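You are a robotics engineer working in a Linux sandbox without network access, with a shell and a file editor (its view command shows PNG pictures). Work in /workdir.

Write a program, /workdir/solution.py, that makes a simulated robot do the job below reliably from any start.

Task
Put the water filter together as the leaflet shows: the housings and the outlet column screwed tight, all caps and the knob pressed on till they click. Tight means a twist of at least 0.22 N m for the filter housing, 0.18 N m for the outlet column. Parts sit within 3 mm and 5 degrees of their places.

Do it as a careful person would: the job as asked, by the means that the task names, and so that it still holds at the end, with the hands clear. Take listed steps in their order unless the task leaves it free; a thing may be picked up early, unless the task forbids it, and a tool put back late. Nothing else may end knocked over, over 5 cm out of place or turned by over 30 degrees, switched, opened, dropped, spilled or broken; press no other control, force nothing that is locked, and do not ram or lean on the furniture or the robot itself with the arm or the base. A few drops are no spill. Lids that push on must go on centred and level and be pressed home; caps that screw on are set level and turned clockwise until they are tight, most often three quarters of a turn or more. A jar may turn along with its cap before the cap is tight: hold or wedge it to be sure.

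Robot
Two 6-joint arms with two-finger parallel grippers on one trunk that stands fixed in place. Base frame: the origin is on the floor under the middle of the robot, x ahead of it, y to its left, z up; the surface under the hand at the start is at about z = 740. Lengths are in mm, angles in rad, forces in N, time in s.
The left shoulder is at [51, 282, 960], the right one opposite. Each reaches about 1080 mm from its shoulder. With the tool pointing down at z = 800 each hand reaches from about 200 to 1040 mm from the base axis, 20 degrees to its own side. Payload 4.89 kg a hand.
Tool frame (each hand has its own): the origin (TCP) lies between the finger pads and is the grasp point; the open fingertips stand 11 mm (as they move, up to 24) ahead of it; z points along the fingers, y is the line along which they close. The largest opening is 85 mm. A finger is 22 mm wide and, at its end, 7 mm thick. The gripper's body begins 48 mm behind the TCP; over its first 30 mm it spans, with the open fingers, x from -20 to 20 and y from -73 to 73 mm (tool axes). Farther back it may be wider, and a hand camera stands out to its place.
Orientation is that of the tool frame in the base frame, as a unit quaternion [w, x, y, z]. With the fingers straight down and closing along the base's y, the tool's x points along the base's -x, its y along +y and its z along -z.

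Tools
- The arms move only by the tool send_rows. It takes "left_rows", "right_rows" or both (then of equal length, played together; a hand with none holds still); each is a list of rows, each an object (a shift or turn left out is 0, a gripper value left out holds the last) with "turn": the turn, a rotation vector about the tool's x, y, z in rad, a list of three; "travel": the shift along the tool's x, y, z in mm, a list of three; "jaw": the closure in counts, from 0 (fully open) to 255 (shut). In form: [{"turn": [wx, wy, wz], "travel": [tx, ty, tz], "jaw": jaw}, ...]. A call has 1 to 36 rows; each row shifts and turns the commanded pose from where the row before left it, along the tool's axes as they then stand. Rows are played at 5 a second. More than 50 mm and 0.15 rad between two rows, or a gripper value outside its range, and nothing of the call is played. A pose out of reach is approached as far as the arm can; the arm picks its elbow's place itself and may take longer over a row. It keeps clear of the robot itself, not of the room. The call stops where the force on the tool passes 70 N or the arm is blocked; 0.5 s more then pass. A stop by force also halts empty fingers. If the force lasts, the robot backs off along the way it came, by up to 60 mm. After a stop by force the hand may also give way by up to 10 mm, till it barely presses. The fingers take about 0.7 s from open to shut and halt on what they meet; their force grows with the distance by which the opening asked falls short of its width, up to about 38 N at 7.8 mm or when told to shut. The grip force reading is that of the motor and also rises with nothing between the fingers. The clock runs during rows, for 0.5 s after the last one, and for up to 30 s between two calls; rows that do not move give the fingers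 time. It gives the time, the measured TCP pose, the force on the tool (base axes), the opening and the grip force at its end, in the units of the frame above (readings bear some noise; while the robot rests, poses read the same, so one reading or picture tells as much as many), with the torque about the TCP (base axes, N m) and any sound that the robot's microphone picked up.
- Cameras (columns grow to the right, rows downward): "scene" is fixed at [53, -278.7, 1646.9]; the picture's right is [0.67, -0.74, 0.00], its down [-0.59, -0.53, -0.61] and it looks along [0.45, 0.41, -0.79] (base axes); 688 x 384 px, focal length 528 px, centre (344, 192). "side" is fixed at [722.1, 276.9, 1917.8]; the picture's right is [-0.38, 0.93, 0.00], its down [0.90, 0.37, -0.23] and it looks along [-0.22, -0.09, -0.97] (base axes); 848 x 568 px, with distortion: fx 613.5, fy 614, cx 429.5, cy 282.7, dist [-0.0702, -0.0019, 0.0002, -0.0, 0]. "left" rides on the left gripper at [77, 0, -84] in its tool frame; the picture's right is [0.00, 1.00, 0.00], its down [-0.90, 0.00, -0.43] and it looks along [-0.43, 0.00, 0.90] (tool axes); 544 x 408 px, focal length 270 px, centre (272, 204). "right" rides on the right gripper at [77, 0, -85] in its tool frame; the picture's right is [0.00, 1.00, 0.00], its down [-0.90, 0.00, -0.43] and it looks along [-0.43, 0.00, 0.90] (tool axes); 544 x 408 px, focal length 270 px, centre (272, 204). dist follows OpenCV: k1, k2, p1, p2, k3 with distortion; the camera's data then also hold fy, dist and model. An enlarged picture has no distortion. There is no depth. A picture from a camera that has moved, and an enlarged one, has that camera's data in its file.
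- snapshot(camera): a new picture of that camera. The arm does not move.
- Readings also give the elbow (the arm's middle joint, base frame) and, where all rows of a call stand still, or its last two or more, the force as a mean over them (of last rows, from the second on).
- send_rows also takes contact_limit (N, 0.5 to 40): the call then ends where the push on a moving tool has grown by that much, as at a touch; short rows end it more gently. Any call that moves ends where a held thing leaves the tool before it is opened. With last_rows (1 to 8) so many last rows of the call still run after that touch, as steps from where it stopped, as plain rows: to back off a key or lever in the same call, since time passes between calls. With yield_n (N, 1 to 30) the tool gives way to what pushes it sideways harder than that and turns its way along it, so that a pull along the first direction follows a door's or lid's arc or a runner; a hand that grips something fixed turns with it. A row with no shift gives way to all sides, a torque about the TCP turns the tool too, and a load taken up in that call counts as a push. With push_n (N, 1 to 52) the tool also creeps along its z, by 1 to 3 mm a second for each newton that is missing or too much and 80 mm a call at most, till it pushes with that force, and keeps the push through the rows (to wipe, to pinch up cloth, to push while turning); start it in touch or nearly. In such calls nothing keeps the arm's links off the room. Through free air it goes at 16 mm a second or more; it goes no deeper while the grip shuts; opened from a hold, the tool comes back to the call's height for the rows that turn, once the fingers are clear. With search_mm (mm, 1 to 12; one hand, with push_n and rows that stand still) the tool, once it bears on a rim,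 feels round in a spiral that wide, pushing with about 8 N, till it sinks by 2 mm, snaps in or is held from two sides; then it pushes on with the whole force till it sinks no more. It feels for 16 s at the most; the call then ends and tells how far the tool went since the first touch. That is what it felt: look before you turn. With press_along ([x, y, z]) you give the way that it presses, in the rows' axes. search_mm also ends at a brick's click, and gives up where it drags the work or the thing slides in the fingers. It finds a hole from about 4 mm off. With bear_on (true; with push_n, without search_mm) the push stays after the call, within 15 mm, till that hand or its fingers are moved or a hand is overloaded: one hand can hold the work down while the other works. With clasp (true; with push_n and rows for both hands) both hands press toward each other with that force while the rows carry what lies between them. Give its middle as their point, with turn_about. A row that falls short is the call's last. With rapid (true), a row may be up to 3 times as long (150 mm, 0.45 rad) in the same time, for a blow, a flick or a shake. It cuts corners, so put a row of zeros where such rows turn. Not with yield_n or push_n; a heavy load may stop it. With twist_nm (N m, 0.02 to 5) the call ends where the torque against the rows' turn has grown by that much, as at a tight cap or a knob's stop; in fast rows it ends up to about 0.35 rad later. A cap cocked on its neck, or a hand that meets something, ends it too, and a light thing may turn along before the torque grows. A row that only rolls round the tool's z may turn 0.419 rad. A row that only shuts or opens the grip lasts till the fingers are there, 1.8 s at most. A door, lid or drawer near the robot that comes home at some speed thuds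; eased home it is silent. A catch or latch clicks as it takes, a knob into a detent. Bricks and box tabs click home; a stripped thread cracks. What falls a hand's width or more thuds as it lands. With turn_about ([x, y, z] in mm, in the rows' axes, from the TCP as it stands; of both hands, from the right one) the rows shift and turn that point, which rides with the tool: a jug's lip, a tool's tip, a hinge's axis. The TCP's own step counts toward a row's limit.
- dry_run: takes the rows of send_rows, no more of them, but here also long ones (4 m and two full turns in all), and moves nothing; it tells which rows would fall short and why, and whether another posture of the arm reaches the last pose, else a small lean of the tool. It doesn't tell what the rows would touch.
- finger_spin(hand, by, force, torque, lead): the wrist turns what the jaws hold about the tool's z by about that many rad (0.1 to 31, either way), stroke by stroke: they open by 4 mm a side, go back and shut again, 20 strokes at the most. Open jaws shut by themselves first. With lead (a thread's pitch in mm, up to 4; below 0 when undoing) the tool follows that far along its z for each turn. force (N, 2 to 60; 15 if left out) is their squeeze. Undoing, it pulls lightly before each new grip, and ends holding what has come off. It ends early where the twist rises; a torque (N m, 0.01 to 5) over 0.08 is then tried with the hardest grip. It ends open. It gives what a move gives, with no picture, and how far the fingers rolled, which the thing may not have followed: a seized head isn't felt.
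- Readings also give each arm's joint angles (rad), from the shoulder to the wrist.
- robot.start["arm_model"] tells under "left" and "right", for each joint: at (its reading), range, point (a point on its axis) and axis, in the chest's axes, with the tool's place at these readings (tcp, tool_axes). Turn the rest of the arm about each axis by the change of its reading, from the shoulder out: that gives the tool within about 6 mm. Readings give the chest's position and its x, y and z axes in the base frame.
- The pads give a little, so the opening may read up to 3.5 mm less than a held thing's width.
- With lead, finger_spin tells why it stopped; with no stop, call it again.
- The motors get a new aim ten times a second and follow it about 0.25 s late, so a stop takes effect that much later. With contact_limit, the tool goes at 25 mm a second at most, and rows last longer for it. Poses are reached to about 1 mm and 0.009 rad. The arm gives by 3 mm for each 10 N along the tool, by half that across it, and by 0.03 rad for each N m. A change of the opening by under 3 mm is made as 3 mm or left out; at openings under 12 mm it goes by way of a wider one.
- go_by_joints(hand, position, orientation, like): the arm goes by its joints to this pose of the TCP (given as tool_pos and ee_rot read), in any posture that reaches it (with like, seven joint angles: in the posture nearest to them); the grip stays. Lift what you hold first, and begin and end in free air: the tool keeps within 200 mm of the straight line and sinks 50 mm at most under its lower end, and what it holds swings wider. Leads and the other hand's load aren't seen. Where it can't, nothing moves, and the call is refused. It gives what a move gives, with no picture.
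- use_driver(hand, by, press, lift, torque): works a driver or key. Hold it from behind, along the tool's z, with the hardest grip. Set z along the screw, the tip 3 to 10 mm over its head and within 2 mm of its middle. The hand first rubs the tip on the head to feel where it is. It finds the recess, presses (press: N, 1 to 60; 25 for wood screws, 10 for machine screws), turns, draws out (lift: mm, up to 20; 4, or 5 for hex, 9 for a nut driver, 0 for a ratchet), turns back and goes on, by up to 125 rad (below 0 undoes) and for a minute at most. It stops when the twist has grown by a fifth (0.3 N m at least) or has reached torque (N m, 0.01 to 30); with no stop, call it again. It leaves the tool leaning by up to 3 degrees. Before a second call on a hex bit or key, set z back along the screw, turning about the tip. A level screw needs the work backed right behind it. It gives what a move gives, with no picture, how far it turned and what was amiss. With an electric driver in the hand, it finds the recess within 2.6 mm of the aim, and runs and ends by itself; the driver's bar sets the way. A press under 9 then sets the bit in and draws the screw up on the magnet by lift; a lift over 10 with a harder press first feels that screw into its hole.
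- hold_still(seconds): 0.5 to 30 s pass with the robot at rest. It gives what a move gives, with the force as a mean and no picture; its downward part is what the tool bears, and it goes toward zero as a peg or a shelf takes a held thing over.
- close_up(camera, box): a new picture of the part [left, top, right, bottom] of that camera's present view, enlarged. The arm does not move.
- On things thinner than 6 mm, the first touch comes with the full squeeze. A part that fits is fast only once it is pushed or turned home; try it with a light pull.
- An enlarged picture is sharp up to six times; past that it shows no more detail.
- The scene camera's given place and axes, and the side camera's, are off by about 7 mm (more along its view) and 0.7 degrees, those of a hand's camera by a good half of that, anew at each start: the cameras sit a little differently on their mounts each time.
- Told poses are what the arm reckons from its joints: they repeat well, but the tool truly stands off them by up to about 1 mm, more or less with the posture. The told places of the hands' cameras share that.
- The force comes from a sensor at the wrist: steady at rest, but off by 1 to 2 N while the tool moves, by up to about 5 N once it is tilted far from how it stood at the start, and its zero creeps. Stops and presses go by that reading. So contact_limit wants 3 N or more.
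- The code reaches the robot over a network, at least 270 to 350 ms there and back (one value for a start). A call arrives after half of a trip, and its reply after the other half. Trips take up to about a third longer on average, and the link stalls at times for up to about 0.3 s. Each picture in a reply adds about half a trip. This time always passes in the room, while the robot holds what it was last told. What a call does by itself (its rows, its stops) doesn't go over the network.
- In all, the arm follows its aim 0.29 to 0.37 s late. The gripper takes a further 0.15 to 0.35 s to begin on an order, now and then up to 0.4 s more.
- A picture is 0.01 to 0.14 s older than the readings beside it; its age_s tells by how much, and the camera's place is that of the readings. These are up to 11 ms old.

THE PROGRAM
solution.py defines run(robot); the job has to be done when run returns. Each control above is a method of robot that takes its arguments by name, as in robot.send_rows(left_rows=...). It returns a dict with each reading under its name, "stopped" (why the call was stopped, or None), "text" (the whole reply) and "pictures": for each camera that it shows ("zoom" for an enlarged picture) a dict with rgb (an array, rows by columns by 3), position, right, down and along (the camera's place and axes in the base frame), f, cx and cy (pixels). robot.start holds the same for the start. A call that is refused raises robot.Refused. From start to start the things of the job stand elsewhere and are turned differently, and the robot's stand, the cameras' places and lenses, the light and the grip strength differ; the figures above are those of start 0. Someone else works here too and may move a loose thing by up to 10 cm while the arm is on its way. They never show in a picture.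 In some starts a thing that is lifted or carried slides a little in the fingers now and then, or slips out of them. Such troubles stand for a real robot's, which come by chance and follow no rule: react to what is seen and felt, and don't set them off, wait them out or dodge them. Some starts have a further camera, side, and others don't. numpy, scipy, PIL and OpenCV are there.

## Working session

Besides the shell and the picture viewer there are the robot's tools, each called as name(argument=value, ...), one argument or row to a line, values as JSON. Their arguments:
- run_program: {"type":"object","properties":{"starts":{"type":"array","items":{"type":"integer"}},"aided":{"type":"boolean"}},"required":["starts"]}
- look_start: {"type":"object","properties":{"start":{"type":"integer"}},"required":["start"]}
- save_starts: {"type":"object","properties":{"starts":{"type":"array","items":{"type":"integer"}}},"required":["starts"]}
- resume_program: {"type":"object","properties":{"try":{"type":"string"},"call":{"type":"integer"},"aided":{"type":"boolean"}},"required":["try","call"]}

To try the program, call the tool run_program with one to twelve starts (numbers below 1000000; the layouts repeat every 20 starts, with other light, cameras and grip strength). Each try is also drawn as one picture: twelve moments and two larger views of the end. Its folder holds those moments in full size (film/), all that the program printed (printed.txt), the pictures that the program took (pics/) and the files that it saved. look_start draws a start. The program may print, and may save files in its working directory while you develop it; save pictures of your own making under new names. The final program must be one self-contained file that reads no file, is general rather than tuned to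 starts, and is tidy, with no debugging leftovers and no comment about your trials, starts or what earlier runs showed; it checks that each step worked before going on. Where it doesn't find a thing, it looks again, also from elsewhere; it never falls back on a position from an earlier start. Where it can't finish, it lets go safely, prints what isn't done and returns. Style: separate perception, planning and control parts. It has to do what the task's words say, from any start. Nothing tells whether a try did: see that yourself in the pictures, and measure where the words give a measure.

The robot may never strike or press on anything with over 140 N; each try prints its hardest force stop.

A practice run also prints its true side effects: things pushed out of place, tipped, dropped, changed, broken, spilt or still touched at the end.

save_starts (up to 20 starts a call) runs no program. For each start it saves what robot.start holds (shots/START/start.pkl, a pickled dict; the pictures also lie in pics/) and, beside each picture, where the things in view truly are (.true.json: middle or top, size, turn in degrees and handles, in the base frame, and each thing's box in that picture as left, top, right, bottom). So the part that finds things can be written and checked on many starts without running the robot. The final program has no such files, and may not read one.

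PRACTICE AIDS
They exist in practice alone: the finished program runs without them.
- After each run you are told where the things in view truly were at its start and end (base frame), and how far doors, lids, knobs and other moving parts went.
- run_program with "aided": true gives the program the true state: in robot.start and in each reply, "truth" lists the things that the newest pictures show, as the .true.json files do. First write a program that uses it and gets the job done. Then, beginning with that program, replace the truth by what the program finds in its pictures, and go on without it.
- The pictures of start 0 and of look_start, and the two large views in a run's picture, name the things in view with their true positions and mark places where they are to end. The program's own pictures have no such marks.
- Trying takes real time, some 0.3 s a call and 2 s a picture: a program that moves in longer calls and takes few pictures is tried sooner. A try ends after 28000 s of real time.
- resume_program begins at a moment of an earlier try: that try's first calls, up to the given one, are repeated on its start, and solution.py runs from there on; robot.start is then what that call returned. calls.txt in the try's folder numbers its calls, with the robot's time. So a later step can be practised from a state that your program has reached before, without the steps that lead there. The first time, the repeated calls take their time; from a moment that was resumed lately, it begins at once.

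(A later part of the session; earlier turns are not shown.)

```bash
cd /workdir && cat src/32_plan.py
```

```text
SURVEY_Z = 1100.0
GRIP_DEPTH = 14.0
RAISE, ROLL = 48.0, 17.0
SWING_OPENING = 46.0
MOST_TILT = 1.0
YAWS = np.arange(24) * math.pi / 12
SMALL_PITCHES = (0.0, 0.2, -0.2, 0.35, -0.35)
STEEP_PITCHES = (0.5, -0.5, 0.65, -0.65, 0.8, -0.8, 0.95, -0.95)
FOLDED_ELBOW = 2.66
AWKWARD_COST = 5.0


class NoWay(Exception):
    """The planner finds no way to do what is asked."""


def tool_rotation(yaw, pitch=0.0):
    return turn(UP * yaw) @ turn((0.0, pitch, 0.0)) @ DOWN


@functools.cache
def hand_skin(opening):
    return skin(hand_model(opening))


def grip_width(kind, hold):
    """What the fingers close on: the part's width or, if they hold it by its ends, its height."""
    return kind.height if abs(hold.axis[1]) > 0.8 else kind.width


def loaded_skin(kind, hold):
    return np.r_[hand_skin(round(grip_width(kind, hold))), skin(placed(kind.model, hold))]


def hold_for(kind, pitch, spin, floors):
    """The pose of a part in the frame of a tool that leans by pitch from the part's downward axis.

    floors are (lean, gap): with the part leaning so, the fingertips stay that far over its lowest point.
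    """
    slant = abs(math.sin(pitch))
    crossing = (1 - slant) * (kind.tips + GRIP_DEPTH) + slant * max(kind.tips, kind.height / 2)
    depth = min(GRIP_DEPTH, (crossing - kind.tips) / math.cos(pitch)) if abs(pitch) < 0.5 else GRIP_DEPTH
    if abs(pitch) > 2.0:
        crossing = kind.height - crossing
    for lean, gap in floors:
        tilt = min(abs(wrap(pitch + lean)), abs(wrap(pitch - lean)), MOST_TILT)
        over_floor = np.interp(lean, (0, math.pi / 2, math.pi), (crossing, kind.radius, kind.height - crossing))
        depth = min(depth, (over_floor - gap - 11 * math.sin(tilt)) / math.cos(tilt))
    rotation = tool_rotation(spin, pitch)
    tcp = UP * crossing + rotation[:, 2] * (depth - tip_reach(kind.width)) + rotation[:, 1] * kind.aside
    return Pose(tcp, rotation).inverse()


def holds_by_ends(kind):
    """The poses of a lying part in the frame of a tool that comes from above and closes on its ends."""
    tcp = np.array([min(GRIP_DEPTH, kind.radius - 5) - tip_reach(kind.height), 0.0, kind.height / 2])
    return [Pose(tcp, np.array([[0.0, 0.0, 1.0], [side, 0.0, 0.0], [0.0, side, 0.0]])).inverse() for side in (1, -1)]


def tools_for(kind, pose, hold):
    """The tool poses, fingers closing about level and not tilted too far, that hold a part so at that pose."""
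    if kind is SPOUT:
        rotations = [pose.R]
    elif abs(pose.axis[2]) > 0.75:
        sense = math.copysign(1.0, pose.axis[2])
        end_up = np.eye(3) if sense > 0 else DOWN
        rotations = [turn_onto(UP, sense * pose.axis) @ turn(UP * yaw) @ end_up for yaw in YAWS]
    else:
        rotations = [turn(UP * (yaw_of(pose.axis) + flip)) @ turn((0.0, sign * pose.lean, 0.0)) @ turn(UP * roll)
                     for flip, sign in ((0, 1), (math.pi, -1)) for roll in (0.0, 0.15, -0.15, 0.28, -0.28)]
    tools = [Pose(pose.p, rotation) @ hold.inverse() for rotation in rotations]
    return [tool for tool in tools if -tool.axis[2] >= math.cos(MOST_TILT)]


def along_tool(hold):
    """Whether a held part's axis lies so close to the tool's that the wrist can turn it."""
    return hold.axis[2] < -math.cos(0.04) and flat_distance(hold.p - hold.axis * hold.p[2] / hold.axis[2], (0, 0)) < 3.0


def fingertip_height(tool, kind):
    """How far over the table the lowest point of the fingers is, while they hold such a part."""
    return tool.to_world(hand_skin(round(kind.width)))[:, 2].min() - TABLE_Z


def fingertips_at(point, pitch):
    """The tool poses, leaning by pitch, at which the lowest edge of the shut fingertips is at the point."""
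    edge = Pose(np.array([11.0 * np.sign(pitch), 0, -tip_reach(0.0)]))
    return [Pose(point, tool_rotation(yaw, pitch)) @ edge for yaw in YAWS]


def close_view(part):
    """The middle and the size of a picture that shows a part closely."""
    if part.kind is SPOUT:
        return part.pose.to_world((40.0, 0.0, 20.0)), 150.0
    return part.middle, 1.1 * math.hypot(2 * part.kind.radius, part.kind.height) + 30


def sweep(start, end, extra_turn=0.0, step=45.0, bulge=np.zeros(3)):
    """Poses after start up to end, a row apart; extra_turn about the vertical takes the long way round."""
    swing = wrap(yaw_of(end.R[:, 1]) - yaw_of(start.R[:, 1])) + extra_turn
    rest = turn_of(start.R.T @ turn(-UP * swing) @ end.R)
    length = np.linalg.norm(end.p - start.p) + math.pi * np.linalg.norm(bulge)
    count = math.ceil(max(length / step, (abs(swing) + np.linalg.norm(rest)) / 0.14, 1e-3))
    return [Pose(start.p + share * (end.p - start.p) + math.sin(math.pi * share) * bulge,
                 turn(UP * share * swing) @ start.R @ turn(share * rest)) for share in np.arange(1, count + 1) / count]


def approach_rise(part):
    """How far over its grasp the open hand waits, so that the fingertips clear the part's top."""
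    return max(RAISE, abs(part.pose.axis[2]) * (part.kind.height - part.kind.tips) + 20)


def descent(start, end):
    """Poses straight down to end, closer together at the heights where things stand."""
    between = Pose(at_height(end.p, np.clip(TABLE_Z + TALLEST_THING + 50, end.p[2], start.p[2])), end.R)
    return sweep(start, between) + sweep(between, end, step=16.0)


def hover_rise(step, hold, stack_top):
    """How far over its seat a held part waits, so that the camera sees past it to the guide."""
    camera_height = (hold.inverse() @ CAMERA).p[2]
    needed = step.kind.radius + min(step.guide.radius, 8.0) + 2
    sight = 30.0 if step.kind is SEAL else min(camera_height * needed / (CAMERA.p[0] - needed), 85.0)
    return max(step.entry + sight, stack_top + 22) - step.seat


@dataclass
class Transfer:
    """Taking a part with one hand to its seat or, if staged, to a free spot from where it gets there."""
    hand: str
    part: Part
    hold: Pose
    pick: Pose
    opening: float
    cost: float
    place: Pose = None
    staged: bool = False


@dataclass
class Nudge:
    """Rolling a lying part out of a tight place under the shut fingertips; they reach over its top by overlap."""
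    hand: str
    part: Part
    start: Pose
    way: np.ndarray
    overlap: float
    cost: float = AWKWARD_COST


class Planner:
    """Plans for one arm at a time, with the other at its rest. shunned holds what has proved to be blocked."""

    def __init__(self, scene, kinematics):
        self.scene, self.kinematics, self.shunned, self.shunned_spots = scene, kinematics, [], []
        self.rest = {"left": Pose(np.array([330.0, min(520.0, scene.left_wall - 230), SURVEY_Z]), DOWN),
                     "right": Pose(np.array([330.0, -480.0, SURVEY_Z]), DOWN)}
        self.other_arm = {hand: kinematics[other].solids(self.rest[other], 30.0)
                          for hand, other in (HANDS, HANDS[::-1])}

    def clearance(self, hand, poses, body, without=None):
        """For each tool pose the room round the body's points and the arm (below 0 out of reach), and the joints."""
        positions, rotations = np.array([pose.p for pose in poses]), np.array([pose.R for pose in poses])
        joints, easy, links = self.kinematics[hand].solve(positions, rotations)
        room = np.full(len(poses), -50.0)
        if easy.any():
            points = positions[easy, None] + np.einsum("nij,mj->nmi", rotations[easy], body)
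            starts, ends = links[easy, :, :1], links[easy, :, 1:]
            spheres, radii = starts + np.linspace(0, 1, 7)[:, None] * (ends - starts), LINK_RADII[:, None]
            things, ground = self.scene.obstacles(without), self.scene.ground()
            stand, other_arm = self.scene.ROBOT_STAND, self.other_arm[hand]
            over_ground = distance_to(ground, points, 25.0).min(1)
            room[easy] = np.min([
                distance_to(things + stand + other_arm, points, 25.0).min(1),
                np.where(over_ground > 0.2, distance_to(ground, points + UP * 6, 25.0).min(1), -1),
                (distance_to(things + ground + stand[:1], spheres[:, :5], 100.0) - radii[:5]).min((1, 2)) - 6,
                (distance_to(other_arm, spheres, 120.0) - radii).min((1, 2)) - 24,
                distance_to_line(points[:, ::4], starts[:, -1], ends[:, -1]).min(1) - LINK_RADII[-1] - 20], axis=0)
        return room, joints

    def costs(self, hand, tools, rises, opening, without=None):
        """How awkward it is to come straight down to each tool pose; infinite where it cannot be done."""
        poses = [tool.shifted(UP * rise) for tool in tools for rise in rises]
        room, joints = self.clearance(hand, poses, hand_skin(round(opening)), without)
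        room, roll = room.reshape(len(tools), -1).min(1), joints[::len(rises), 5]
        fold = np.maximum(joints[::len(rises), 2] - FOLDED_ELBOW, 0)
        slant = np.abs([tool.R[2, 1] for tool in tools])
        blocked = [sum(whose == hand and flat_distance(pose.p, tool.p) < 30 and angle_between(pose, tool) < 0.4
                       for whose, pose in self.shunned) for tool in tools]
        cost = 0.2 * (10 - np.minimum(room, 10)) + 0.12 * roll ** 2 + 12 * fold + 4 * slant + 5 * np.array(blocked)
        return np.where(room >= 2.0, cost, np.inf)

    def best_pick(self, hand, part, hold):
        """Cost, tool pose and opening of the best way to take a part with this hold."""
        tools, best = tools_for(part.kind, part.pose, hold), (np.inf, None, None)
        for spare, penalty in ((14.0 if part.kind.aside else 20.0, 0.0), (9.0, 0.7)):
            if tools and best[0] > penalty + 0.5:
                opening = grip_width(part.kind, hold) + spare
                costs = penalty + self.costs(hand, tools, (0, 15, 30, approach_rise(part)), opening, part)
                best = min(best, (costs.min(), tools[costs.argmin()], opening), key=lambda option: option[0])
        return best

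    def stack_top(self, step):
        return max(piece.at.p[2] + piece.span[1] for piece in self.scene.assembly(step.x))

    def best_mount(self, hand, step, hold, without):
        """Cost and tool pose of the best way to bring a part with this hold to its seat."""
        seat = seat_pose(self.scene.base, step, step.seat)
        tools, top = tools_for(step.kind, seat, hold), hover_rise(step, hold, self.stack_top(step))
        hides_guide = step.kind is SPOUT and abs(yaw_of(hold.R[:, 0])) < 0.35
        if hides_guide or not tools:
            return np.inf, None
        lowest = step.entry + 4 - fingertip_height(tools[0], step.kind) if step.kind.is_ring else 0.0
        rises = np.linspace(lowest, top, 2 + int((top - lowest) / 25))
        costs = self.costs(hand, tools, rises, step.kind.width + 11, without)
        guide = seat_pose(self.scene.base, step, step.entry).p
        others = [piece for piece in self.scene.things(without) if flat_distance(piece.at.p, guide) > 1]
        for i in np.flatnonzero(np.isfinite(costs)):
            sight = np.linspace(guide, (tools[i] @ CAMERA).p + UP * top, 30)
            costs[i] += 0.25 * (10 - np.clip(distance_to(others, sight).min(), -10, 10))
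        return costs.min(), tools[costs.argmin()]

    @staticmethod
    def holds(part, pitches, put_lean=None):
        on_rail = part.kind.is_ring and abs(part.level - part.kind.rest) < 2
        floors = [(part.pose.lean, -5.0 if on_rail else 1.0)]
        floors += [(put_lean, -1.0)] if put_lean is not None and not part.kind.is_ring else []
        spins = [side + swing for side in (0, math.pi) for swing in (0, -0.5, 0.5)] if part.kind is SPOUT else [0.0]
        return [(pitch, hold_for(part.kind, pitch, spin, floors)) for pitch in pitches for spin in spins]

    def direct(self, step, part, hand_costs):
        """The best transfer that takes a roughly upright part straight to its seat, or None."""
        best = None
        pitches = (0.0,) if step.fixing == "screw" else SMALL_PITCHES
        for hand, (pitch, hold) in itertools.product(HANDS, self.holds(part, pitches) if part.pose.lean < 0.6 else ()):
            cost = hand_costs[hand] + (15 if part.kind.is_ring else 6) * abs(pitch)
            if best is None or cost + 0.5 < best.cost:
                pick_cost, pick, opening = self.best_pick(hand, part, hold)
                mount_cost, place = self.best_mount(hand, step, hold, part) if pick else (np.inf, None)
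                if cost + pick_cost + mount_cost < (best.cost if best else np.inf):
                    best = Transfer(hand, part, hold, pick, opening, cost + pick_cost + mount_cost, place)
        return best

    def hold_tiers(self, part, lean):
        """Lists of (penalty, hold) with which a part can be put down at that lean, the usual ones first."""
        kind, halfway = part.kind, (part.pose.lean + lean) / 2

        def pitched(offsets):
            return [(3 * abs(offset), hold) for offset in offsets for sign in ((1, -1) if halfway > 0.2 else (1,))
                    for _, hold in self.holds(part, (sign * (halfway + offset),), lean)]

        if abs(part.pose.lean - lean) > 0.4:
            yield pitched((0.0, 0.17, -0.17))
            yield pitched((0.35, -0.35))
            return
        yield pitched(SMALL_PITCHES)
        shifts = [(side * 6.0, 0.0, 0.0) for side in (-1, 1)]
        yield [(1 + penalty, hold.shifted(shift)) for penalty, hold in pitched(SMALL_PITCHES[:3]) for shift in shifts]
        if lean and kind.height > 50:
            yield [(1 + penalty, hold.shifted(hold.axis * share * kind.height))
                   for penalty, hold in pitched(SMALL_PITCHES[:3]) for share in (0.22, 0.44)]
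        if lean and kind.height < 75:
            yield [(1.0, hold.shifted(shift)) for hold in holds_by_ends(kind) for shift in [np.zeros(3)] + shifts]
        yield pitched(STEEP_PITCHES)

    def picks(self, part, hand_costs, lean):
        """The ways to take a part so that it can be put down upright (lean 0) or on its side, the best first."""
        picks = []
        for tier in self.hold_tiers(part, lean):
            for hand, (penalty, hold) in itertools.product(HANDS, tier):
                cost, pick, opening = self.best_pick(hand, part, hold)
                if pick:
                    picks.append(Transfer(hand, part, hold, pick, opening, cost + hand_costs[hand] + penalty))
            if any(pick.cost < 2.0 for pick in picks):
                break
        return sorted(picks, key=lambda pick: pick.cost)

    def free_spots(self, kind, near, without):
        """Bare places on the table, the roomy ones close to the given points first."""
        spots = GRID[::14, ::14][within(self.scene.table, 55 + kind.radius)[::14, ::14]]
        solids = self.scene.things(without) + self.scene.ground()[1:]
        solids += [rod(at_height(spot, TABLE_Z), at_height(spot, TABLE_Z + 60), 70.0) for spot in self.shunned_spots]
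        room = np.min([distance_to(solids, spots + UP * height, 120.0) for height in (8, 60)], axis=0) - kind.radius
        detour = sum(np.linalg.norm((spots - point)[:, :2], axis=1) for point in near)
        detour += 5 * np.maximum(70 - room, 0) + 2 * np.maximum(spots[:, 1] - self.scene.left_wall + 260, 0)
        return [spots[i] for i in np.argsort(detour) if room[i] > 22]

    def best_put(self, hand, kind, pose, hold, without):
        """Cost and tool pose of the best way to put a held part down at that pose."""
        tools = tools_for(kind, pose, hold)
        if not tools:
            return np.inf, None
        lowest = max(3.0, 2 - fingertip_height(tools[0], kind)) if kind.is_ring else 3.0
        costs = self.costs(hand, tools, (lowest, 25, RAISE + 20), grip_width(kind, hold) + 16, without)
        return costs.min(), tools[costs.argmin()]

    def staged(self, step, part, hand_costs, lean, spots):
        """The best transfer that puts a part on one of the spots, so that it gets on from there; or None."""
        kind, best = part.kind, None
        picks = self.picks(part, hand_costs, lean)[:6]
        yaws = (0.0, math.pi, math.pi / 2, -math.pi / 2) if lean or kind is SPOUT else (0.0,)
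        for rank, (spot, yaw) in enumerate(itertools.product(spots[:8] + spots[8:120:4], yaws)):
            if not picks or best and best.cost < picks[0].cost + 1.0 + 0.25 * rank / len(yaws):
                break
            there = Part(kind, resting(kind, spot, lean, yaw))
            if distance_to(self.scene.things(part) + self.scene.ground()[1:], skin(there.pieces)).min() < 20:
                continue
            for pick in picks:
                put_cost, place = self.best_put(pick.hand, kind, there.pose, pick.hold, part)
                if put_cost < 3.0:
                    with self.scene.supposing([part], [there]), contextlib.suppress(NoWay):
                        onward = self.picks(there, hand_costs, 0.0) if lean else [self.direct(step, there, hand_costs)]
                        cost = pick.cost + put_cost + (onward[0].cost / 2 if any(onward) else np.inf)
                        if cost < (best.cost if best else np.inf):
                            start, end = (pose.shifted(UP * RAISE) for pose in (pick.pick, place))
                            self.route(pick.hand, self.rest[pick.hand], start, hand_skin(round(pick.opening)), there)
                            self.route(pick.hand, start, end, loaded_skin(kind, pick.hold), there)
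                            best = replace(pick, cost=cost, place=place, staged=True)
                    break
        return best

    def restaged(self, step, part, hand_costs, shun=()):
        """A transfer that stands a part up, or else lays it down, on a free spot away from the points; or None."""
        spots = self.free_spots(part.kind, (part.middle, seat_pose(self.scene.base, step, 0.0).p), part)
        spots = [spot for spot in spots if all(flat_distance(spot, point) > 170 for point in shun)]
        for lean in [0.0] * (part.pose.lean < 2.2) + [math.pi / 2] * (part.pose.lean > 0.7 and not part.kind.is_ring):
            turns_it = abs(part.pose.lean - lean) > 0.4
            fresh = [spot for spot in spots if turns_it or flat_distance(spot, part.middle) > 60]
            if option := self.staged(step, part, hand_costs, lean, fresh):
                return option
        return None

    def onward(self, step, hand_costs):
        """A transfer or nudge that brings a part for this step to its seat, or nearer to it; or None."""
        goal = seat_pose(self.scene.base, step, 0.0).p
        parts = sorted(self.scene.loose_for(step), key=lambda part: flat_distance(part.middle, goal))
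        options = [option for part in parts if (option := self.direct(step, part, hand_costs))]
        if options:
            return min(options, key=lambda option: option.cost)
        roundabout = itertools.chain((self.restaged(step, part, hand_costs) for part in parts), map(self.nudge, parts))
        return next(filter(None, roundabout), None)

    def clearing(self, step, hand_costs, most_cost):
        """A transfer that puts aside a part that is in the way of a move of at most that cost, or None."""
        points = [seat_pose(self.scene.base, step, 0.0).p] + [part.middle for part in self.scene.loose_for(step)]

        def gap(part):
            return min(flat_distance(part.middle, point) for point in points) - part.middle[2] + TABLE_Z

        near = sorted((part for part in self.scene.loose if part.kind is not step.kind and gap(part) < 110), key=gap)
        for count in range(1, len(near) + 1):
            with self.scene.supposing(near[:count], []):
                move = self.onward(step, hand_costs)
            for part in near[:count][::-1] if move and move.cost <= most_cost else ():
                its_step = [other for other in leaflet_steps() if other.kind is part.kind][-1]
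                option = self.restaged(its_step, part, hand_costs, points)
                if option and option.cost <= most_cost:
                    return option
        return None

    def nudge(self, part):
        """A way to roll a lying part to where there is more room round it, or None."""
        solids, body = self.scene.things(part) + self.scene.ground()[1:], skin(part.pieces)
        body = body[body[:, 2] > part.middle[2] - 1]
        ways = [side * heading(yaw_of(part.pose.axis) + math.pi / 2) for side in (-1, 1)]
        way = max(ways, key=lambda way: distance_to(solids, body + way * ROLL).mean())
        if abs(part.pose.axis[2]) > 0.3 or not self.scene.is_on_table(part.middle + way * 80):
            return None
        top = part.middle + UP * (part.kind.radius + tip_reach(0.0))
        for overlap, hand in itertools.product((20.0, 14.0, 9.0, 6.0, 3.5), HANDS):
            tools = [Pose(top + way * (FINGER_WIDTH / 2 - overlap), tool_rotation(yaw_of(way) + flip))
                     for flip in (0.0, math.pi)]
            costs = sum(self.costs(hand, [tool.shifted(way * along) for tool in tools], (0, 20, RAISE), 0.0, part)
                        for along in (0.0, 14.0 + overlap))
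            if np.isfinite(costs.min()):
                return Nudge(hand, part, tools[costs.argmin()], way, overlap)
        return None

    def next_move(self, step, busy_hand):
        """The transfer or nudge that takes this step on, or None. Room is made rather than an awkward move."""
        hand_costs = {hand: 0.0 if hand == busy_hand else 0.4 for hand in HANDS}
        move = self.onward(step, hand_costs)
        if move and move.cost <= AWKWARD_COST:
            return move
        return self.clearing(step, hand_costs, move.cost - 2.0 if move else np.inf) or move

    def setting_down(self, hand, kind, hold, near):
        """A tool pose that stands a held part, or else lays it or stands it on its top, on a free spot."""
        spots = self.free_spots(kind, (near,), None)
        spots = spots[:40] + spots[40::8]
        for lean, yaw in [(0.0, 0.0)] + [(math.pi / 2, yaw) for yaw in YAWS[:12:3]] + [(math.pi, 0.0)]:
            options = [self.best_put(hand, kind, resting(kind, spot, lean, yaw), hold, None) for spot in spots]
            costs = [cost + 0.04 * rank for rank, (cost, _) in enumerate(options)]
            if np.isfinite(costs).any():
                return options[np.argmin(costs)][1]
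        raise NoWay(f"no free spot for the {kind.name}")

    def touch(self, hand, step, tool, side):
        """A pose near the tool's at which the shut fingertips lie on the seated part.

        That is at its middle or, if the guide stands out there, next to the guide toward side.
        """
        top = seat_pose(self.scene.base, step, step.seat + step.kind.height).p
        if step.is_pierced:
            aside = step.guide.radius + 1.2 + FINGER_WIDTH / 2
            options = [[Pose(top + aside * heading(yaw) + UP * tip_reach(0.0), tool_rotation(yaw + flip))
                        for flip in (0.0, math.pi)] for yaw in side + np.array([0.0, 0.4, -0.4, 0.8, -0.8, 1.6, -1.6])]
        else:
            options = [fingertips_at(top, pitch) for pitch in SMALL_PITCHES]
        for tools in options:
            costs = self.costs(hand, tools, (18, 30, RAISE), 0.0)
            costs += 0.2 * np.array([angle_between(option, tool) for option in tools])
            if np.isfinite(costs.min()):
                return tools[costs.argmin()]
        raise NoWay(f"no room to press on the {step.kind.name}")

    def swing(self, hand, seat, askew):
        """The tool poses that swing the seated spout's arm from that far askew to its bearing; or None."""
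        angles = np.linspace(askew, 0, 2 + int(abs(askew) / 0.12))
        bearings = [seat @ Pose(np.zeros(3), turn(UP * angle)) for angle in angles]
        for pitch in SMALL_PITCHES:
            arcs = [[bearing @ Pose(SPOUT_CREST, tool_rotation(flip, pitch)) @ Pose(UP * (8 - tip_reach(SPOUT_ARM)))
                     for bearing in bearings] for flip in (0.0, math.pi)]
            costs = [self.costs(hand, arc, (0, RAISE), SWING_OPENING).sum() for arc in arcs]
            if np.isfinite(min(costs)):
                return arcs[np.argmin(costs)]
        return None

    def viewpoint(self, hand, point):
        """A tool pose from which the camera has a wide view of the table round the point, or None."""
        for back, z in ((0, 1030), (0, 1080), (70, 1030), (70, 1080), (150, 1030), (220, 1030)):
            position = (max(point[0] - back, 290), min(point[1], self.scene.left_wall - 210), z)
            pose = Pose(np.array(position, float), tool_rotation(0.0, 0.12 if back < 100 else 0.0))
            if self.clearance(hand, [pose], hand_skin(85))[0][0] > 15:
                return pose
        return None

    def standpoints(self, hand, point):
        """Up to three tool poses from which the camera sees the point from near by and from different sides."""
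        options = []
        for yaw in YAWS[::2]:
            poses = [Pose(at_height(point, z) - back * heading(yaw), tool_rotation(yaw))
                     for z in point[2] + np.array([170, 220, 280]) for back in (50, 0, 110)]
            room, joints = self.clearance(hand, poses, hand_skin(85))
            eyes = [(pose @ CAMERA).p for pose in poses]
            options += [(pose, eye) for pose, eye, free, fold in zip(poses, eyes, room, joints[:, 2])
                        if free > 15 and fold < FOLDED_ELBOW
                        and distance_to(self.scene.things(), np.linspace(eye, point, 30)[:-2]).min() > 0][:1]

        def spread(group):
            return min((math.dist(a[1], b[1]) for a, b in itertools.combinations(group, 2)), default=0)

        return [pose for pose, _ in max(itertools.combinations(options, min(len(options), 3)), key=spread)]

    def route(self, hand, start, goal, body, without=None):
        """The legs of a clear path: up as little as will do, across, and down."""
        middle, lowest, best = (start.p + goal.p) / 2, min(start.p[2], goal.p[2]), (-1.0, None)
        inward = min(self.scene.left_wall - 330 - middle[1], 0.0)
        bulges = np.array([(0, 0, 0), (430 - middle[0], inward, 0), (600 - middle[0], inward, 0)])
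        for height, bulge in itertools.product(np.arange(lowest, max(lowest + 1, 1170), 25.0), bulges):
            above = [Pose(at_height(pose.p, max(height, pose.p[2])), pose.R) for pose in (start, goal)]
            for extra_turn in (0.0, 2 * math.pi, -2 * math.pi):
                across = sweep(*above, extra_turn, bulge=bulge)
                legs = [sweep(start, above[0]), across, descent(above[1], goal)]
                poses = [start] + [pose for leg in legs for pose in leg]
                joints, easy, _ = self.kinematics[hand].solve(np.array([pose.p for pose in poses]),
                                                              np.array([pose.R for pose in poses]))
                if easy[2:].all() and np.abs(np.diff(joints, axis=0)).max() < 1.0:
                    dense = [pose for a, b in zip([above[0]] + across, across) for pose in sweep(a, b, step=20.0)]
                    room = self.clearance(hand, dense, body, without)[0].min()
                    up, down = (self.clearance(hand, [end] + sweep(end, top, step=20.0), body, without)[0]
                                for end, top in zip((start, goal), above))
                    if up.min() >= min(up[0] - 1.0, 1.0) and down.min() >= 1.0 and room > best[0] + 2:
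                        best = room, legs
                    break
            if best[0] >= 18.0:
                break
        if best[1] is None:
            raise NoWay("no clear path")
        return best[1]
```

```bash
cd /workdir && cat src/28_scene.py src/26_measure.py src/14_hand.py
```

```text
class Scene:
    """What is known of the workplace. The poses of the fitted parts are in the base's frame."""
    ROBOT_STAND = [block((-200, 165), (-510, 510), (0, 799))] + [
        rod((60, side * 420, 799), (60, side * 420, 1030), 76.0) for side in (-1, 1)]

    def __init__(self, table, leaflets, base, heights):
        self.table, self.base = table, base
        depth, length, _ = table.half
        walls = [block((depth, depth + 200), (-2000, 2000), (0, 1500)),
                 block((-2000, 2000), (length, length + 200), (0, 1500))]
        self.leaflets, self.left_wall = leaflets, table.at.p[1] + length
        self.walls = placed(walls, table.at)
        self.relief, self.rail = Relief(heights), []
        self.loose, self.fitted = [], []

    def add_kit(self, parts, heights):
        """Takes in the parts found; what covers the table round those in holders is the low holder."""
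        self.loose = list(parts)
        for part in parts:
            if part.kind.holder:
                reach, height = part.kind.holder
                near = np.linalg.norm((GRID - part.pose.p)[..., :2], axis=2) < reach
                heights = np.where(near, np.minimum(heights, height), heights)
        self.relief = Relief(heights)
        rings = np.array([part.pose.p for part in parts if part.kind.is_ring])
        if len(rings) > 2:
            middle = rings.mean(0)
            frame = upright(middle, 0.0, yaw_of(np.linalg.svd(rings - middle)[2][0]))
            along = frame.to_local(rings)[:, 0]
            self.rail = placed([block((along.min() - 35, along.max() + 35), (-7, 7), (0, SEAL.rest))], frame)

    def loose_of(self, kind):
        return [part for part in self.loose if part.kind is kind]

    def loose_for(self, step):
        """The loose parts that may serve for this step: one that lies on its guide must be the one."""
        parts, guide = self.loose_of(step.kind), seat_pose(self.base, step, step.seat).p
        reach = step.kind.radius + step.guide.radius
        return [part for part in parts if flat_distance(part.middle, guide) < reach] or parts

    def lacks(self, kind):
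        """Whether a part of this kind is neither fitted nor known to lie anywhere."""
        return sum(part.kind is kind for part in self.loose + self.fitted) < kind.count

    def dropped_on(self, step):
        """The loose ring that has fallen over this step's guide, or None."""
        seat = seat_pose(self.base, step, step.seat)
        return next((part for part in self.loose_of(step.kind) if part.kind.is_ring
                     and flat_distance(part.middle, seat.p) < 0.8 * part.kind.model[0].bore), None)

    def is_on_table(self, point):
        return (np.abs(self.table.at.to_local(point))[:2] < self.table.half[:2]).all()

    def assembly(self, x=None):
        """The pieces on the base in its own frame; with x, those at that place only."""
        pieces = BASE_MODEL + [piece for part in self.fitted for piece in part.pieces]
        return [piece for piece in pieces if x is None or flat_distance(piece.at.p, (x, 0)) < 1]

    def obstacles(self, without=None):
        """The solids that the hand keeps clear of on all sides."""
        parts = [part for part in self.loose if part is not without]
        parts += [replace(part, pose=self.base @ part.pose) for part in self.fitted]
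        pieces = [piece for part in parts for piece in part.pieces]
        return self.walls + self.leaflets + placed(STUDS, self.base) + pieces

    def things(self, without=None):
        return self.obstacles(without) + placed(BOSSES, self.base)

    def floors(self):
        return [self.table] + self.rail + placed([SLAB], self.base)

    def ground(self):
        """The solids that fingertips may come close to from above."""
        return self.floors() + [self.relief] + placed(BOSSES, self.base)

    def lookalikes(self, kind):
        """The known things that show in the colours of such a part; the leaflets' print begins over their foot."""
        hues = {patch.hue for patch in kind.patches}
        parts = self.loose + [replace(part, pose=self.base @ part.pose) for part in self.fitted]
        parts = [part for part in parts if kind is SPOUT or any(patch.hue in hues for patch in part.kind.patches)]
        fixed = BASE_MODEL if kind is SPOUT else STUDS if "yellow" in hues else []
        prints = [replace(sheet, at=sheet.at @ Pose(UP * 15)) for sheet in self.leaflets]
        return prints + placed(fixed, self.base) + [piece for part in parts for piece in part.pieces]

    @contextlib.contextmanager
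    def supposing(self, gone, instead):
        """For a while, the scene without some of its loose parts and with others instead."""
        loose, self.loose = self.loose, [part for part in self.loose if part not in gone] + instead
        try:
            yield
        finally:
            self.loose = loose


# --------------------------------------------------------------------------------------
# Perception: close measurements
# --------------------------------------------------------------------------------------

def calibrate(stations, base):
    """A hand camera's true pose on its mount, relative to the told one, from views of the bosses.

    stations are lists of views taken with the TCP at one place; base is roughly known.
    """
    sightings = []
    for station, views in enumerate(stations):
        for view, boss in itertools.product(views, BOSSES):
            if view.contains(view.project(base.to_world(boss.at.p + UP * BOSS_TOP)), 20):
                fit = fit_solid([view], [boss], [base], (10, 10, 5, 0, 0, 0), 12, size_sigma=0)
                points, tangents = view.outline(placed([boss], fit.pose))
                if fit.support > 0.45:
                    matches = view.match_edges(points, tangents, 1.5)
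                    sightings.append((view, station, fit.pose.to_local(points), matches))

    def unpack(x):
        return Pose(x[:3], turn(x[3:6])), Pose(base.p + [x[6], x[7], 0], turn(UP * x[8]) @ base.R), x[9:].reshape(-1, 3)

    def residuals(x):
        correction, pose, offsets = unpack(x)
        terms = [x[:3] / 5, x[3:6] / 0.008, x[6:9] / (20, 20, 0.1), x[9:] / 0.25]
        for view, station, points, (edges, normals, weight) in sightings:
            error = dot(view.project(pose.to_world(points) + offsets[station], view.told @ correction) - edges, normals)
            terms.append(error / np.sqrt(1 + np.abs(error)) * np.sqrt(weight * 30 / len(error)) / 0.4)
        return np.concatenate(terms)

    return unpack(least_squares(residuals, np.zeros(9 + 3 * len(stations))).x)[:2]


def likelier(expected, other, lead):
    """The expected fit, unless the other has more support by that lead."""
    return other if other.support > expected.support + lead else expected


def fit_held(view, tool, kind, hold):
    """Where a held part lies in the tool's frame; it is taken to have stayed unless it has clearly slid."""
    model = placed(kind.model, hold)
    if kind.squash:
        model = [replace(piece, squash=1 - kind.squash / kind.width) for piece in model]
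    droop = 0.08 if kind.aside else 0.006
    twist = 0.1 if kind is SPOUT else 0.04 if kind.aside else 0.0
    size_sigma = 0.03 if kind.squash else 0.005
    stayed = fit_solid([view], model, [tool], (0.4, 0.4, 0.5, droop, 0.015, twist), 3.0, (), tool.R, size_sigma)
    guesses = [tool @ Pose(np.zeros(3), turn((0.0, tilt, 0.0))) for tilt in (0.0, -0.1, 0.1, -0.22, 0.22, -0.36, 0.36)]
    slid = fit_solid([view], model, guesses, (2.5, 0.6, 5.0, droop, 0.1, twist), 10.0, (), tool.R, size_sigma)
    fit = likelier(stayed, slid, 0.0 if np.linalg.norm(stayed.pose.p - tool.p) > 2.0 else 0.06)
    return replace(fit, pose=tool.inverse() @ fit.pose @ hold)


def fit_seated(view, kind, seat, others):
    """Where a part lies that has been let go on its guide; a ring may hang cocked."""
    twist, lean = 0.15 * (kind is SPOUT), 0.1 if kind.is_ring else 0.01
    home = fit_solid([view], kind.model, [seat], (0.5, 0.5, 0.7, 0.01, 0.01, twist), 2.0, others)
    guesses = [seat.shifted(UP * rise) for rise in (4.0, 8.0, 12.0, 16.0)]
    if kind.is_ring:
        hangs = [(13.0, 0.15, 0.0), (9.0, 0.3, 0.03), (12.0, 0.42, 0.07)]
        hangs += [(13.5, 0.46, 0.2), (13.5, 0.46, 0.38), (12.0, 0.46, 0.56)]
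        guesses += [Pose(seat.p + UP * rise + aside * kind.radius * low, turn(tilt * np.cross(UP, low)))
                    for rise, tilt, aside in hangs for low in map(heading, np.arange(12) * math.pi / 6)]
    return likelier(home, fit_solid([view], kind.model, guesses, (1.5, 1.5, 4, lean, lean, twist), 3.0, others), 0.06)


def shows_socket(view, part):
    """Whether a cap that is taken for upright has its hole on top."""
    radius, top = part.kind.socket, part.kind.height
    rim = Round(((radius, top - 0.1), (radius, top)), rims=((radius, top),), sides=False)
    return fit_solid([view], [rim], [part.pose], (0.5, 0.5, 0.3, 0, 0, 0), 1.0, size_sigma=0.02).support > 0.3


def fit_guide(view, base, stack, guide, others):
    """The base's pose as the stack at one place shows it, and as the guide on top alone does."""
    whole = fit_solid([view], stack, [base], (6, 6, 0.4, 0, 0, 0), 12.0, others)
    if any(guide is piece for piece in BASE_MODEL):
        return whole, whole.pose
    wider = placed([piece for piece in stack if piece.radius > guide.radius + 1], whole.pose)
    alone = fit_solid([view], [guide], [whole.pose], (1, 1, 0.3, 0, 0, 0), 1.2, others + wider)
    return whole, alone.pose if alone.support > LEAST_SUPPORT else whole.pose


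FULL_OPENING, FINGER_WIDTH = 85.0, 22.0
LENS_F, PICTURE_SIZE = 270.5, np.array([544.0, 408.0])
CAMERA = Pose(np.array([77.0, 0.0, -84.5]), np.array([[0.0, -0.902, -0.432], [1.0, 0.0, 0.0], [0.0, -0.432, 0.902]]))


def tip_reach(opening):
    """How far the fingertips stand ahead of the TCP."""
    return float(np.interp(opening, (0, 15, 32, 45, 58, 72, 85), (24.1, 24.3, 23.2, 21.7, 19.5, 15.8, 11.0)))


def hand_model(opening):
    """The gripper in its tool frame: four blocks for the fingers, then links, body and camera."""
    half, tip = opening / 2, tip_reach(opening)
    pieces = [block((-11, 11), (side * half, side * (half + thick)), (tip - back, tip - front))
              for side in (-1, 1) for thick, back, front in ((7.5, 8, 0), (13, 38, 6))]
    pieces += [block((-14, 14), (side * half, side * (half + 34)), (tip - 58, tip - 36)) for side in (-1, 1)]
    knuckles = 64 + 0.13 * opening
    pieces += [block((-20, 20), (-knuckles, knuckles), (-90, min(tip - 58, -44))),
               block((-54, 38), (-38, 38), (-150, -85)),
               block((38, 98), (-18, 18), (-125, -80))]
    return pieces


def skin(pieces, spacing=11.0):
    """Points on the surfaces of the pieces."""
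    points = []
    for piece in pieces:
        if isinstance(piece, Block):
            axes = [np.linspace(-h, h, max(2, math.ceil(2 * h / spacing) + 1)) for h in piece.half]
            grid = np.stack(np.meshgrid(*axes), -1).reshape(-1, 3)
            local = grid[(np.abs(grid) >= piece.half - 1e-6).any(1)]
        else:
            low, high = piece.span
            heights = np.linspace(low, high, max(2, math.ceil((high - low) / spacing) + 1))
            local = np.concatenate([circle(piece.radius, h, max(8, int(7 * piece.radius / spacing))) for h in heights])
        points.append(piece.at.to_world(local))
    return np.concatenate(points)
```

```bash
cd /workdir && for s in 83 88; do echo "=== $s"; grep -B8 -A8 "fingers missed" runs/042_start$s/log.txt | cut -c1-200; done; echo; awk '/STEP 16/{p=1} p' runs/042_start88/log.txt | cut -c1-200 | tail -n +24; grep "find spout" runs/042_start88/log.txt
```

```text
=== 83
c263 t494    guide v042 d [-0.19  0.79  0.07] alone [ 0.27 -0.61  0.02] sup 0.48 scale 1.002
c271 t508    insert True foot 122.7 rest 126.0
c272 t512       send_rows {'push_n': 36.0} {'heard': 'snap'} [587.2, 258.6, 884.2] F [-3.1, -0.7, 36.3] open 28.8
c276 t521       send_rows {'contact_limit': 5.0} {'stopped': 'touch'} [586.6, 259.0, 901.4] F [-0.3, -0.2, 1.2] open 0.0
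c277 t522    press -0.6 0.0 draw 0.0 snap
c277 t522 ==== STEP 11 retainer cap real 872 cpu 50 rss 432
c277 t522 retainer cap -14.0 left  [ 487. -162.  768.] -45/-0 49.0 -> [597. 174. 889.] -15/0 cost 0.9 real 873
c279 t528    sight v043 [ 486.78 -162.52  740.3 ] d [ 0.21 -0.56 -0.  ] dyaw -0.0 sup 0.84 scale 1.000
c284 t538 PRINT Trying again: the fingers missed the retainer cap.
c291 t550    guesses retainer cap [451, -91, 750]/7:0.84 [581, -355, 767]/63:0.24 [567, -310, 823]/159:0.19 [415, -117, 852]/16:0.10
c298 t579    inspect v044 3 [451, -91, 748]/0:0.82 rest [451, -91, 748]/0:0.82
c298 t579 retainer cap -14.0 left  [451. -91. 767.] -45/0 49.0 -> [597. 174. 889.] -15/0 cost 0.9 real 957
c300 t591    sight v047 [450.87 -91.67 740.07] d [ 0.02 -0.22  0.07] dyaw 0.0 sup 0.85 scale 1.003
c304 t600    take True 28.8
c306 t603    held  v048 d [ 0.29  0.01 -0.  ] turn [0.   0.01 0.  ] sup 0.87 scale 1.003
c307 t603    guide v049 d [-0.12  0.43 -0.03] alone [ 0.23 -0.87  0.2 ] sup 0.45 scale 0.999
c311 t612    insert True foot 122.4 rest 126.0
=== 88
c271 t536    guide v045 d [-0.69  0.26  0.01] alone [0.76 0.16 0.18] sup 0.52 scale 1.000
c274 t545    insert True foot 122.4 rest 126.0
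c275 t548       send_rows {'push_n': 36.0} {'heard': 'snap'} [554.8, 152.0, 884.7] F [-3.1, -0.2, 37.0] open 28.8
c279 t558       send_rows {'contact_limit': 5.0} {'stopped': 'touch'} [552.3, 151.7, 901.5] F [-0.1, 0.4, 1.7] open 0.0
c280 t559    press -0.5 0.0 draw 0.0 snap
c280 t559 ==== STEP 12 retainer cap real 974 cpu 54 rss 447
c280 t559 retainer cap 72.0 left  [ 522. -299.  767.] -90/-11 49.0 -> [547.  67. 888.] -30/-11 cost 2.7 real 975
c282 t565    sight v046 [ 521.42 -300.84  740.37] d [-0.53  0.14 -0.  ] dyaw -0.0 sup 0.85 scale 1.000
c288 t577 PRINT Trying again: the fingers missed the retainer cap.
c295 t592    guesses retainer cap [513, -250, 748]/177:0.91 [518, -360, 820]/166:0.20 [519, -387, 765]/27:0.09 [494, -352, 863]/5:0.07
c301 t615    inspect v047 3 [513, -250, 747]/179:0.93 rest [513, -250, 748]/0:0.93
c301 t615 retainer cap 72.0 right  [ 513. -250.  767.] 0/0 49.0 -> [549.  66. 889.] 30/-0 cost 0.9 real 1061
c303 t629    sight v050 [ 513.43 -250.11  740.08] d [-0.05 -0.16  0.08] dyaw -0.0 sup 0.81 scale 1.003
c307 t638    take True 28.5
c309 t641    held  v051 d [-0.   -0.78 -0.19] turn [0.39 0.28 0.  ] sup 0.88 scale 1.001
c310 t641    guide v052 d [ 1.84  0.56 -0.01] alone [-0.66  0.35  0.07] sup 0.52 scale 1.000
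c315 t652    insert True foot 123.3 rest 126.0

c474 t1258    take False 47.5
c474 t1258 outlet washer 146.0 left  [ 511. -276.  765.] -90/-0 48.0 -> [548.  -9. 796.] 60/-0 cost 0.9 real 2870
c476 t1261    sight v079 [ 511.03 -276.15  740.1 ] d [0.16 0.03 0.04] dyaw 0.0 sup 0.99 scale 1.002
c486 t1277    take True 26.5
c488 t1282    held  v080 d [ 0.27  0.46 -0.33] turn [-0.49  1.15  0.  ] sup 0.59 scale 1.023
c489 t1282    guide v081 d [-0.21  0.2   0.34] alone [0. 0. 0.] sup 0.69 scale 1.008
c493 t1291       send_rows {'contact_limit': 7.0} {'stopped': 'touch'} [548.1, -8.5, 806.8] F [-0.4, 0.4, 0.4] open 27.5
c493 t1291    insert True foot 43.1 rest 43.0
c497 t1296    seated v082 d [-0.12 -0.08 13.02] turn [  15.36   30.84 -175.52] sup 0.88 scale 1.000
c500 t1306       send_rows {'contact_limit': 5.0} {'stopped': 'touch'} [549.3, 9.9, 820.1] F [0.3, 1.0, 0.5] open 0.0
c501 t1309       send_rows {'push_n': 14.0} {} [549.6, 10.3, 807.6] F [-3.1, 3.2, 13.5] open 0.0
c503 t1312       send_rows {'contact_limit': 5.0} {'stopped': 'touch'} [549.1, 10.0, 808.1] F [-0.7, 0.0, 0.5] open 0.0
c504 t1313    press 7.0 14.0 draw 0.0 
c506 t1315    seated v083 d [ 0.48 -0.21 -0.29] turn [ 0.14  0.07 -0.  ] sup 0.97 scale 0.999
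c506 t1315 ==== STEP 17 outlet column real 3004 cpu 111 rss 447
c506 t1315 outlet column 146.0 left  [690. -88. 857.] 15/-0 46.5 -> [548.  -9. 894.] -30/0 cost 0.1 real 3004
c508 t1323    sight v084 [689.78 -88.1  740.57] d [-0.38 -0.09  0.14] dyaw 0.0 sup 0.74 scale 1.006
c512 t1333    take True 26.5
c514 t1335    held  v085 d [-1.58 -0.93 -0.22] turn [-0.13 -0.59  0.  ] sup 0.66 scale 0.998
c515 t1335    guide v086 d [ 0.27 -0.3   0.02] alone [0. 0. 0.] sup 0.72 scale 1.001
c523 t1350       send_rows {'contact_limit': 7.0} {'stopped': 'touch'} [549.0, -7.0, 900.4] F [-0.8, 0.9, -0.1] open 26.5
c523 t1350    insert True foot 45.1 rest 45.0
c524 t1418       finger_spin {'hand': 'left', 'by': 30.0, 'force': 25, 'torque': 0.3, 'lead': 1.45} {'fingers rolled': '18.326', 'strokes': '7'} [549.2, -7.7, 896.2] F [-0.6, 0.4, -0.1] open 40.8
c525 t1449       finger_spin {'hand': 'left', 'by': 5.0, 'force': 25, 'torque': 0.3, 'lead': 1.45} {'fingers rolled': '4.992', 'strokes': '3'} [549.2, -7.4, 895.1] F [-0.5, 0.6, -0.4] open 40.8
c526 t1476       finger_spin {'hand': 'left', 'by': 5.0, 'force': 25, 'torque': 0.3, 'lead': 1.45} {'stopped': 'the twist at the wrist rose to the torque asked for', 'fingers rolled': '1.937', 'stroke
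c529 t1483       send_rows {'contact_limit': 5.0} {'stopped': 'touch'} [548.3, -9.2, 946.6] F [0.1, 0.2, 0.9] open 0.0
c530 t1484    press -0.5 0.0 draw 0.0 
c530 t1484 ==== STEP 18 spout real 3464 cpu 113 rss 447
c530 t1484 NO MOVE
c530 t1484 PRINT Trying again: the spout is out of reach.
c536 t1494    guesses spout [558, 19, 803]/25:0.22 [513, -32, 743]/4:0.21 [404, -152, 756]/87:0.21 [574, -34, 780]/140:0.21
c542 t1520    inspect v087 3 [546, 20, 816]/62:0.16 rest [546, 20, 816]/62:0.16
c549 t1542    inspect v090 3 [511, -37, 744]/7:0.08 rest [511, -37, 744]/7:0.08
c556 t1564    inspect v093 3 [402, -153, 754]/89:0.13 rest [402, -153, 754]/89:0.13
c574 t1596    guesses spout [731, -169, 751]/3:0.46 [403, -153, 752]/91:0.24 [591, 300, 782]/68:0.23 [636, 122, 748]/4:0.21
c580 t1627    inspect v096 3 [731, -168, 750]/1:0.61 rest [731, -168, 750]/0:0.61
c580 t1627 spout 146.0 right  [ 731. -168.  766.] -0/0 52.0 -> [548.  -9. 918.] -30/0 cost 0.1 real 3661
c582 t1633    sight v099 [ 731.45 -168.    740.06] d [0.08 0.46 0.06] dyaw -0.1 sup 0.85 scale 1.002
c586 t1642    take True 32.0
c588 t1644    held  v100 d [-0.5  -0.13  0.08] turn [ 0.03 -0.57 -0.18] sup 0.69 scale 0.997
c589 t1644    guide v101 d [0.08 1.2  0.48] alone [0.07 0.01 0.15] sup 0.70 scale 1.014
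c597 t1660       send_rows {'contact_limit': 7.0} {'stopped': 'touch'} [548.4, -7.4, 918.4] F [1.3, -0.2, 1.5] open 32.0
c597 t1660    insert True foot 151.7 rest 152.0
c601 t1665    seated v102 d [ 0.22 -0.58  0.75] turn [-0.28 -1.23  0.59] sup 0.73 scale 1.002
c610 t1682 ==== STEP 19 knob real 3758 cpu 153 rss 549
c610 t1682 knob 146.0 right  [ 581. -240.  768.] 0/0 50.0 -> [548.  -8. 940.] 30/-0 cost 0.6 real 3759
c612 t1687    sight v103 [ 580.49 -240.14  740.39] d [-0.24  0.28  0.04] dyaw 0.0 sup 0.78 scale 1.002
c617 t1697    take True 29.5
c619 t1699    held  v104 d [ 0.03 -0.7  -0.05] turn [0.11 0.02 0.  ] sup 0.80 scale 1.001
c620 t1699    guide v105 d [ 0.14 -0.13  0.41] alone [ 0.04 -0.07  0.2 ] sup 0.65 scale 1.011
c625 t1710    insert True foot 173.8 rest 176.0
c626 t1713       send_rows {'push_n': 36.0} {'heard': 'snap'} [549.1, -6.9, 934.8] F [-3.7, -2.9, 35.9] open 29.5
c630 t1723       send_rows {'contact_limit': 5.0} {'stopped': 'touch'} [549.1, -7.9, 955.8] F [0.7, 0.2, 0.9] open 0.0
c631 t1724    press -0.6 0.0 draw 0.0 snap
c631 t1724 PRINT The filter is put together.
c48 t78    find spout [355, -22, 750]/0:0.30 [731, -168, 750]/0:0.24
```

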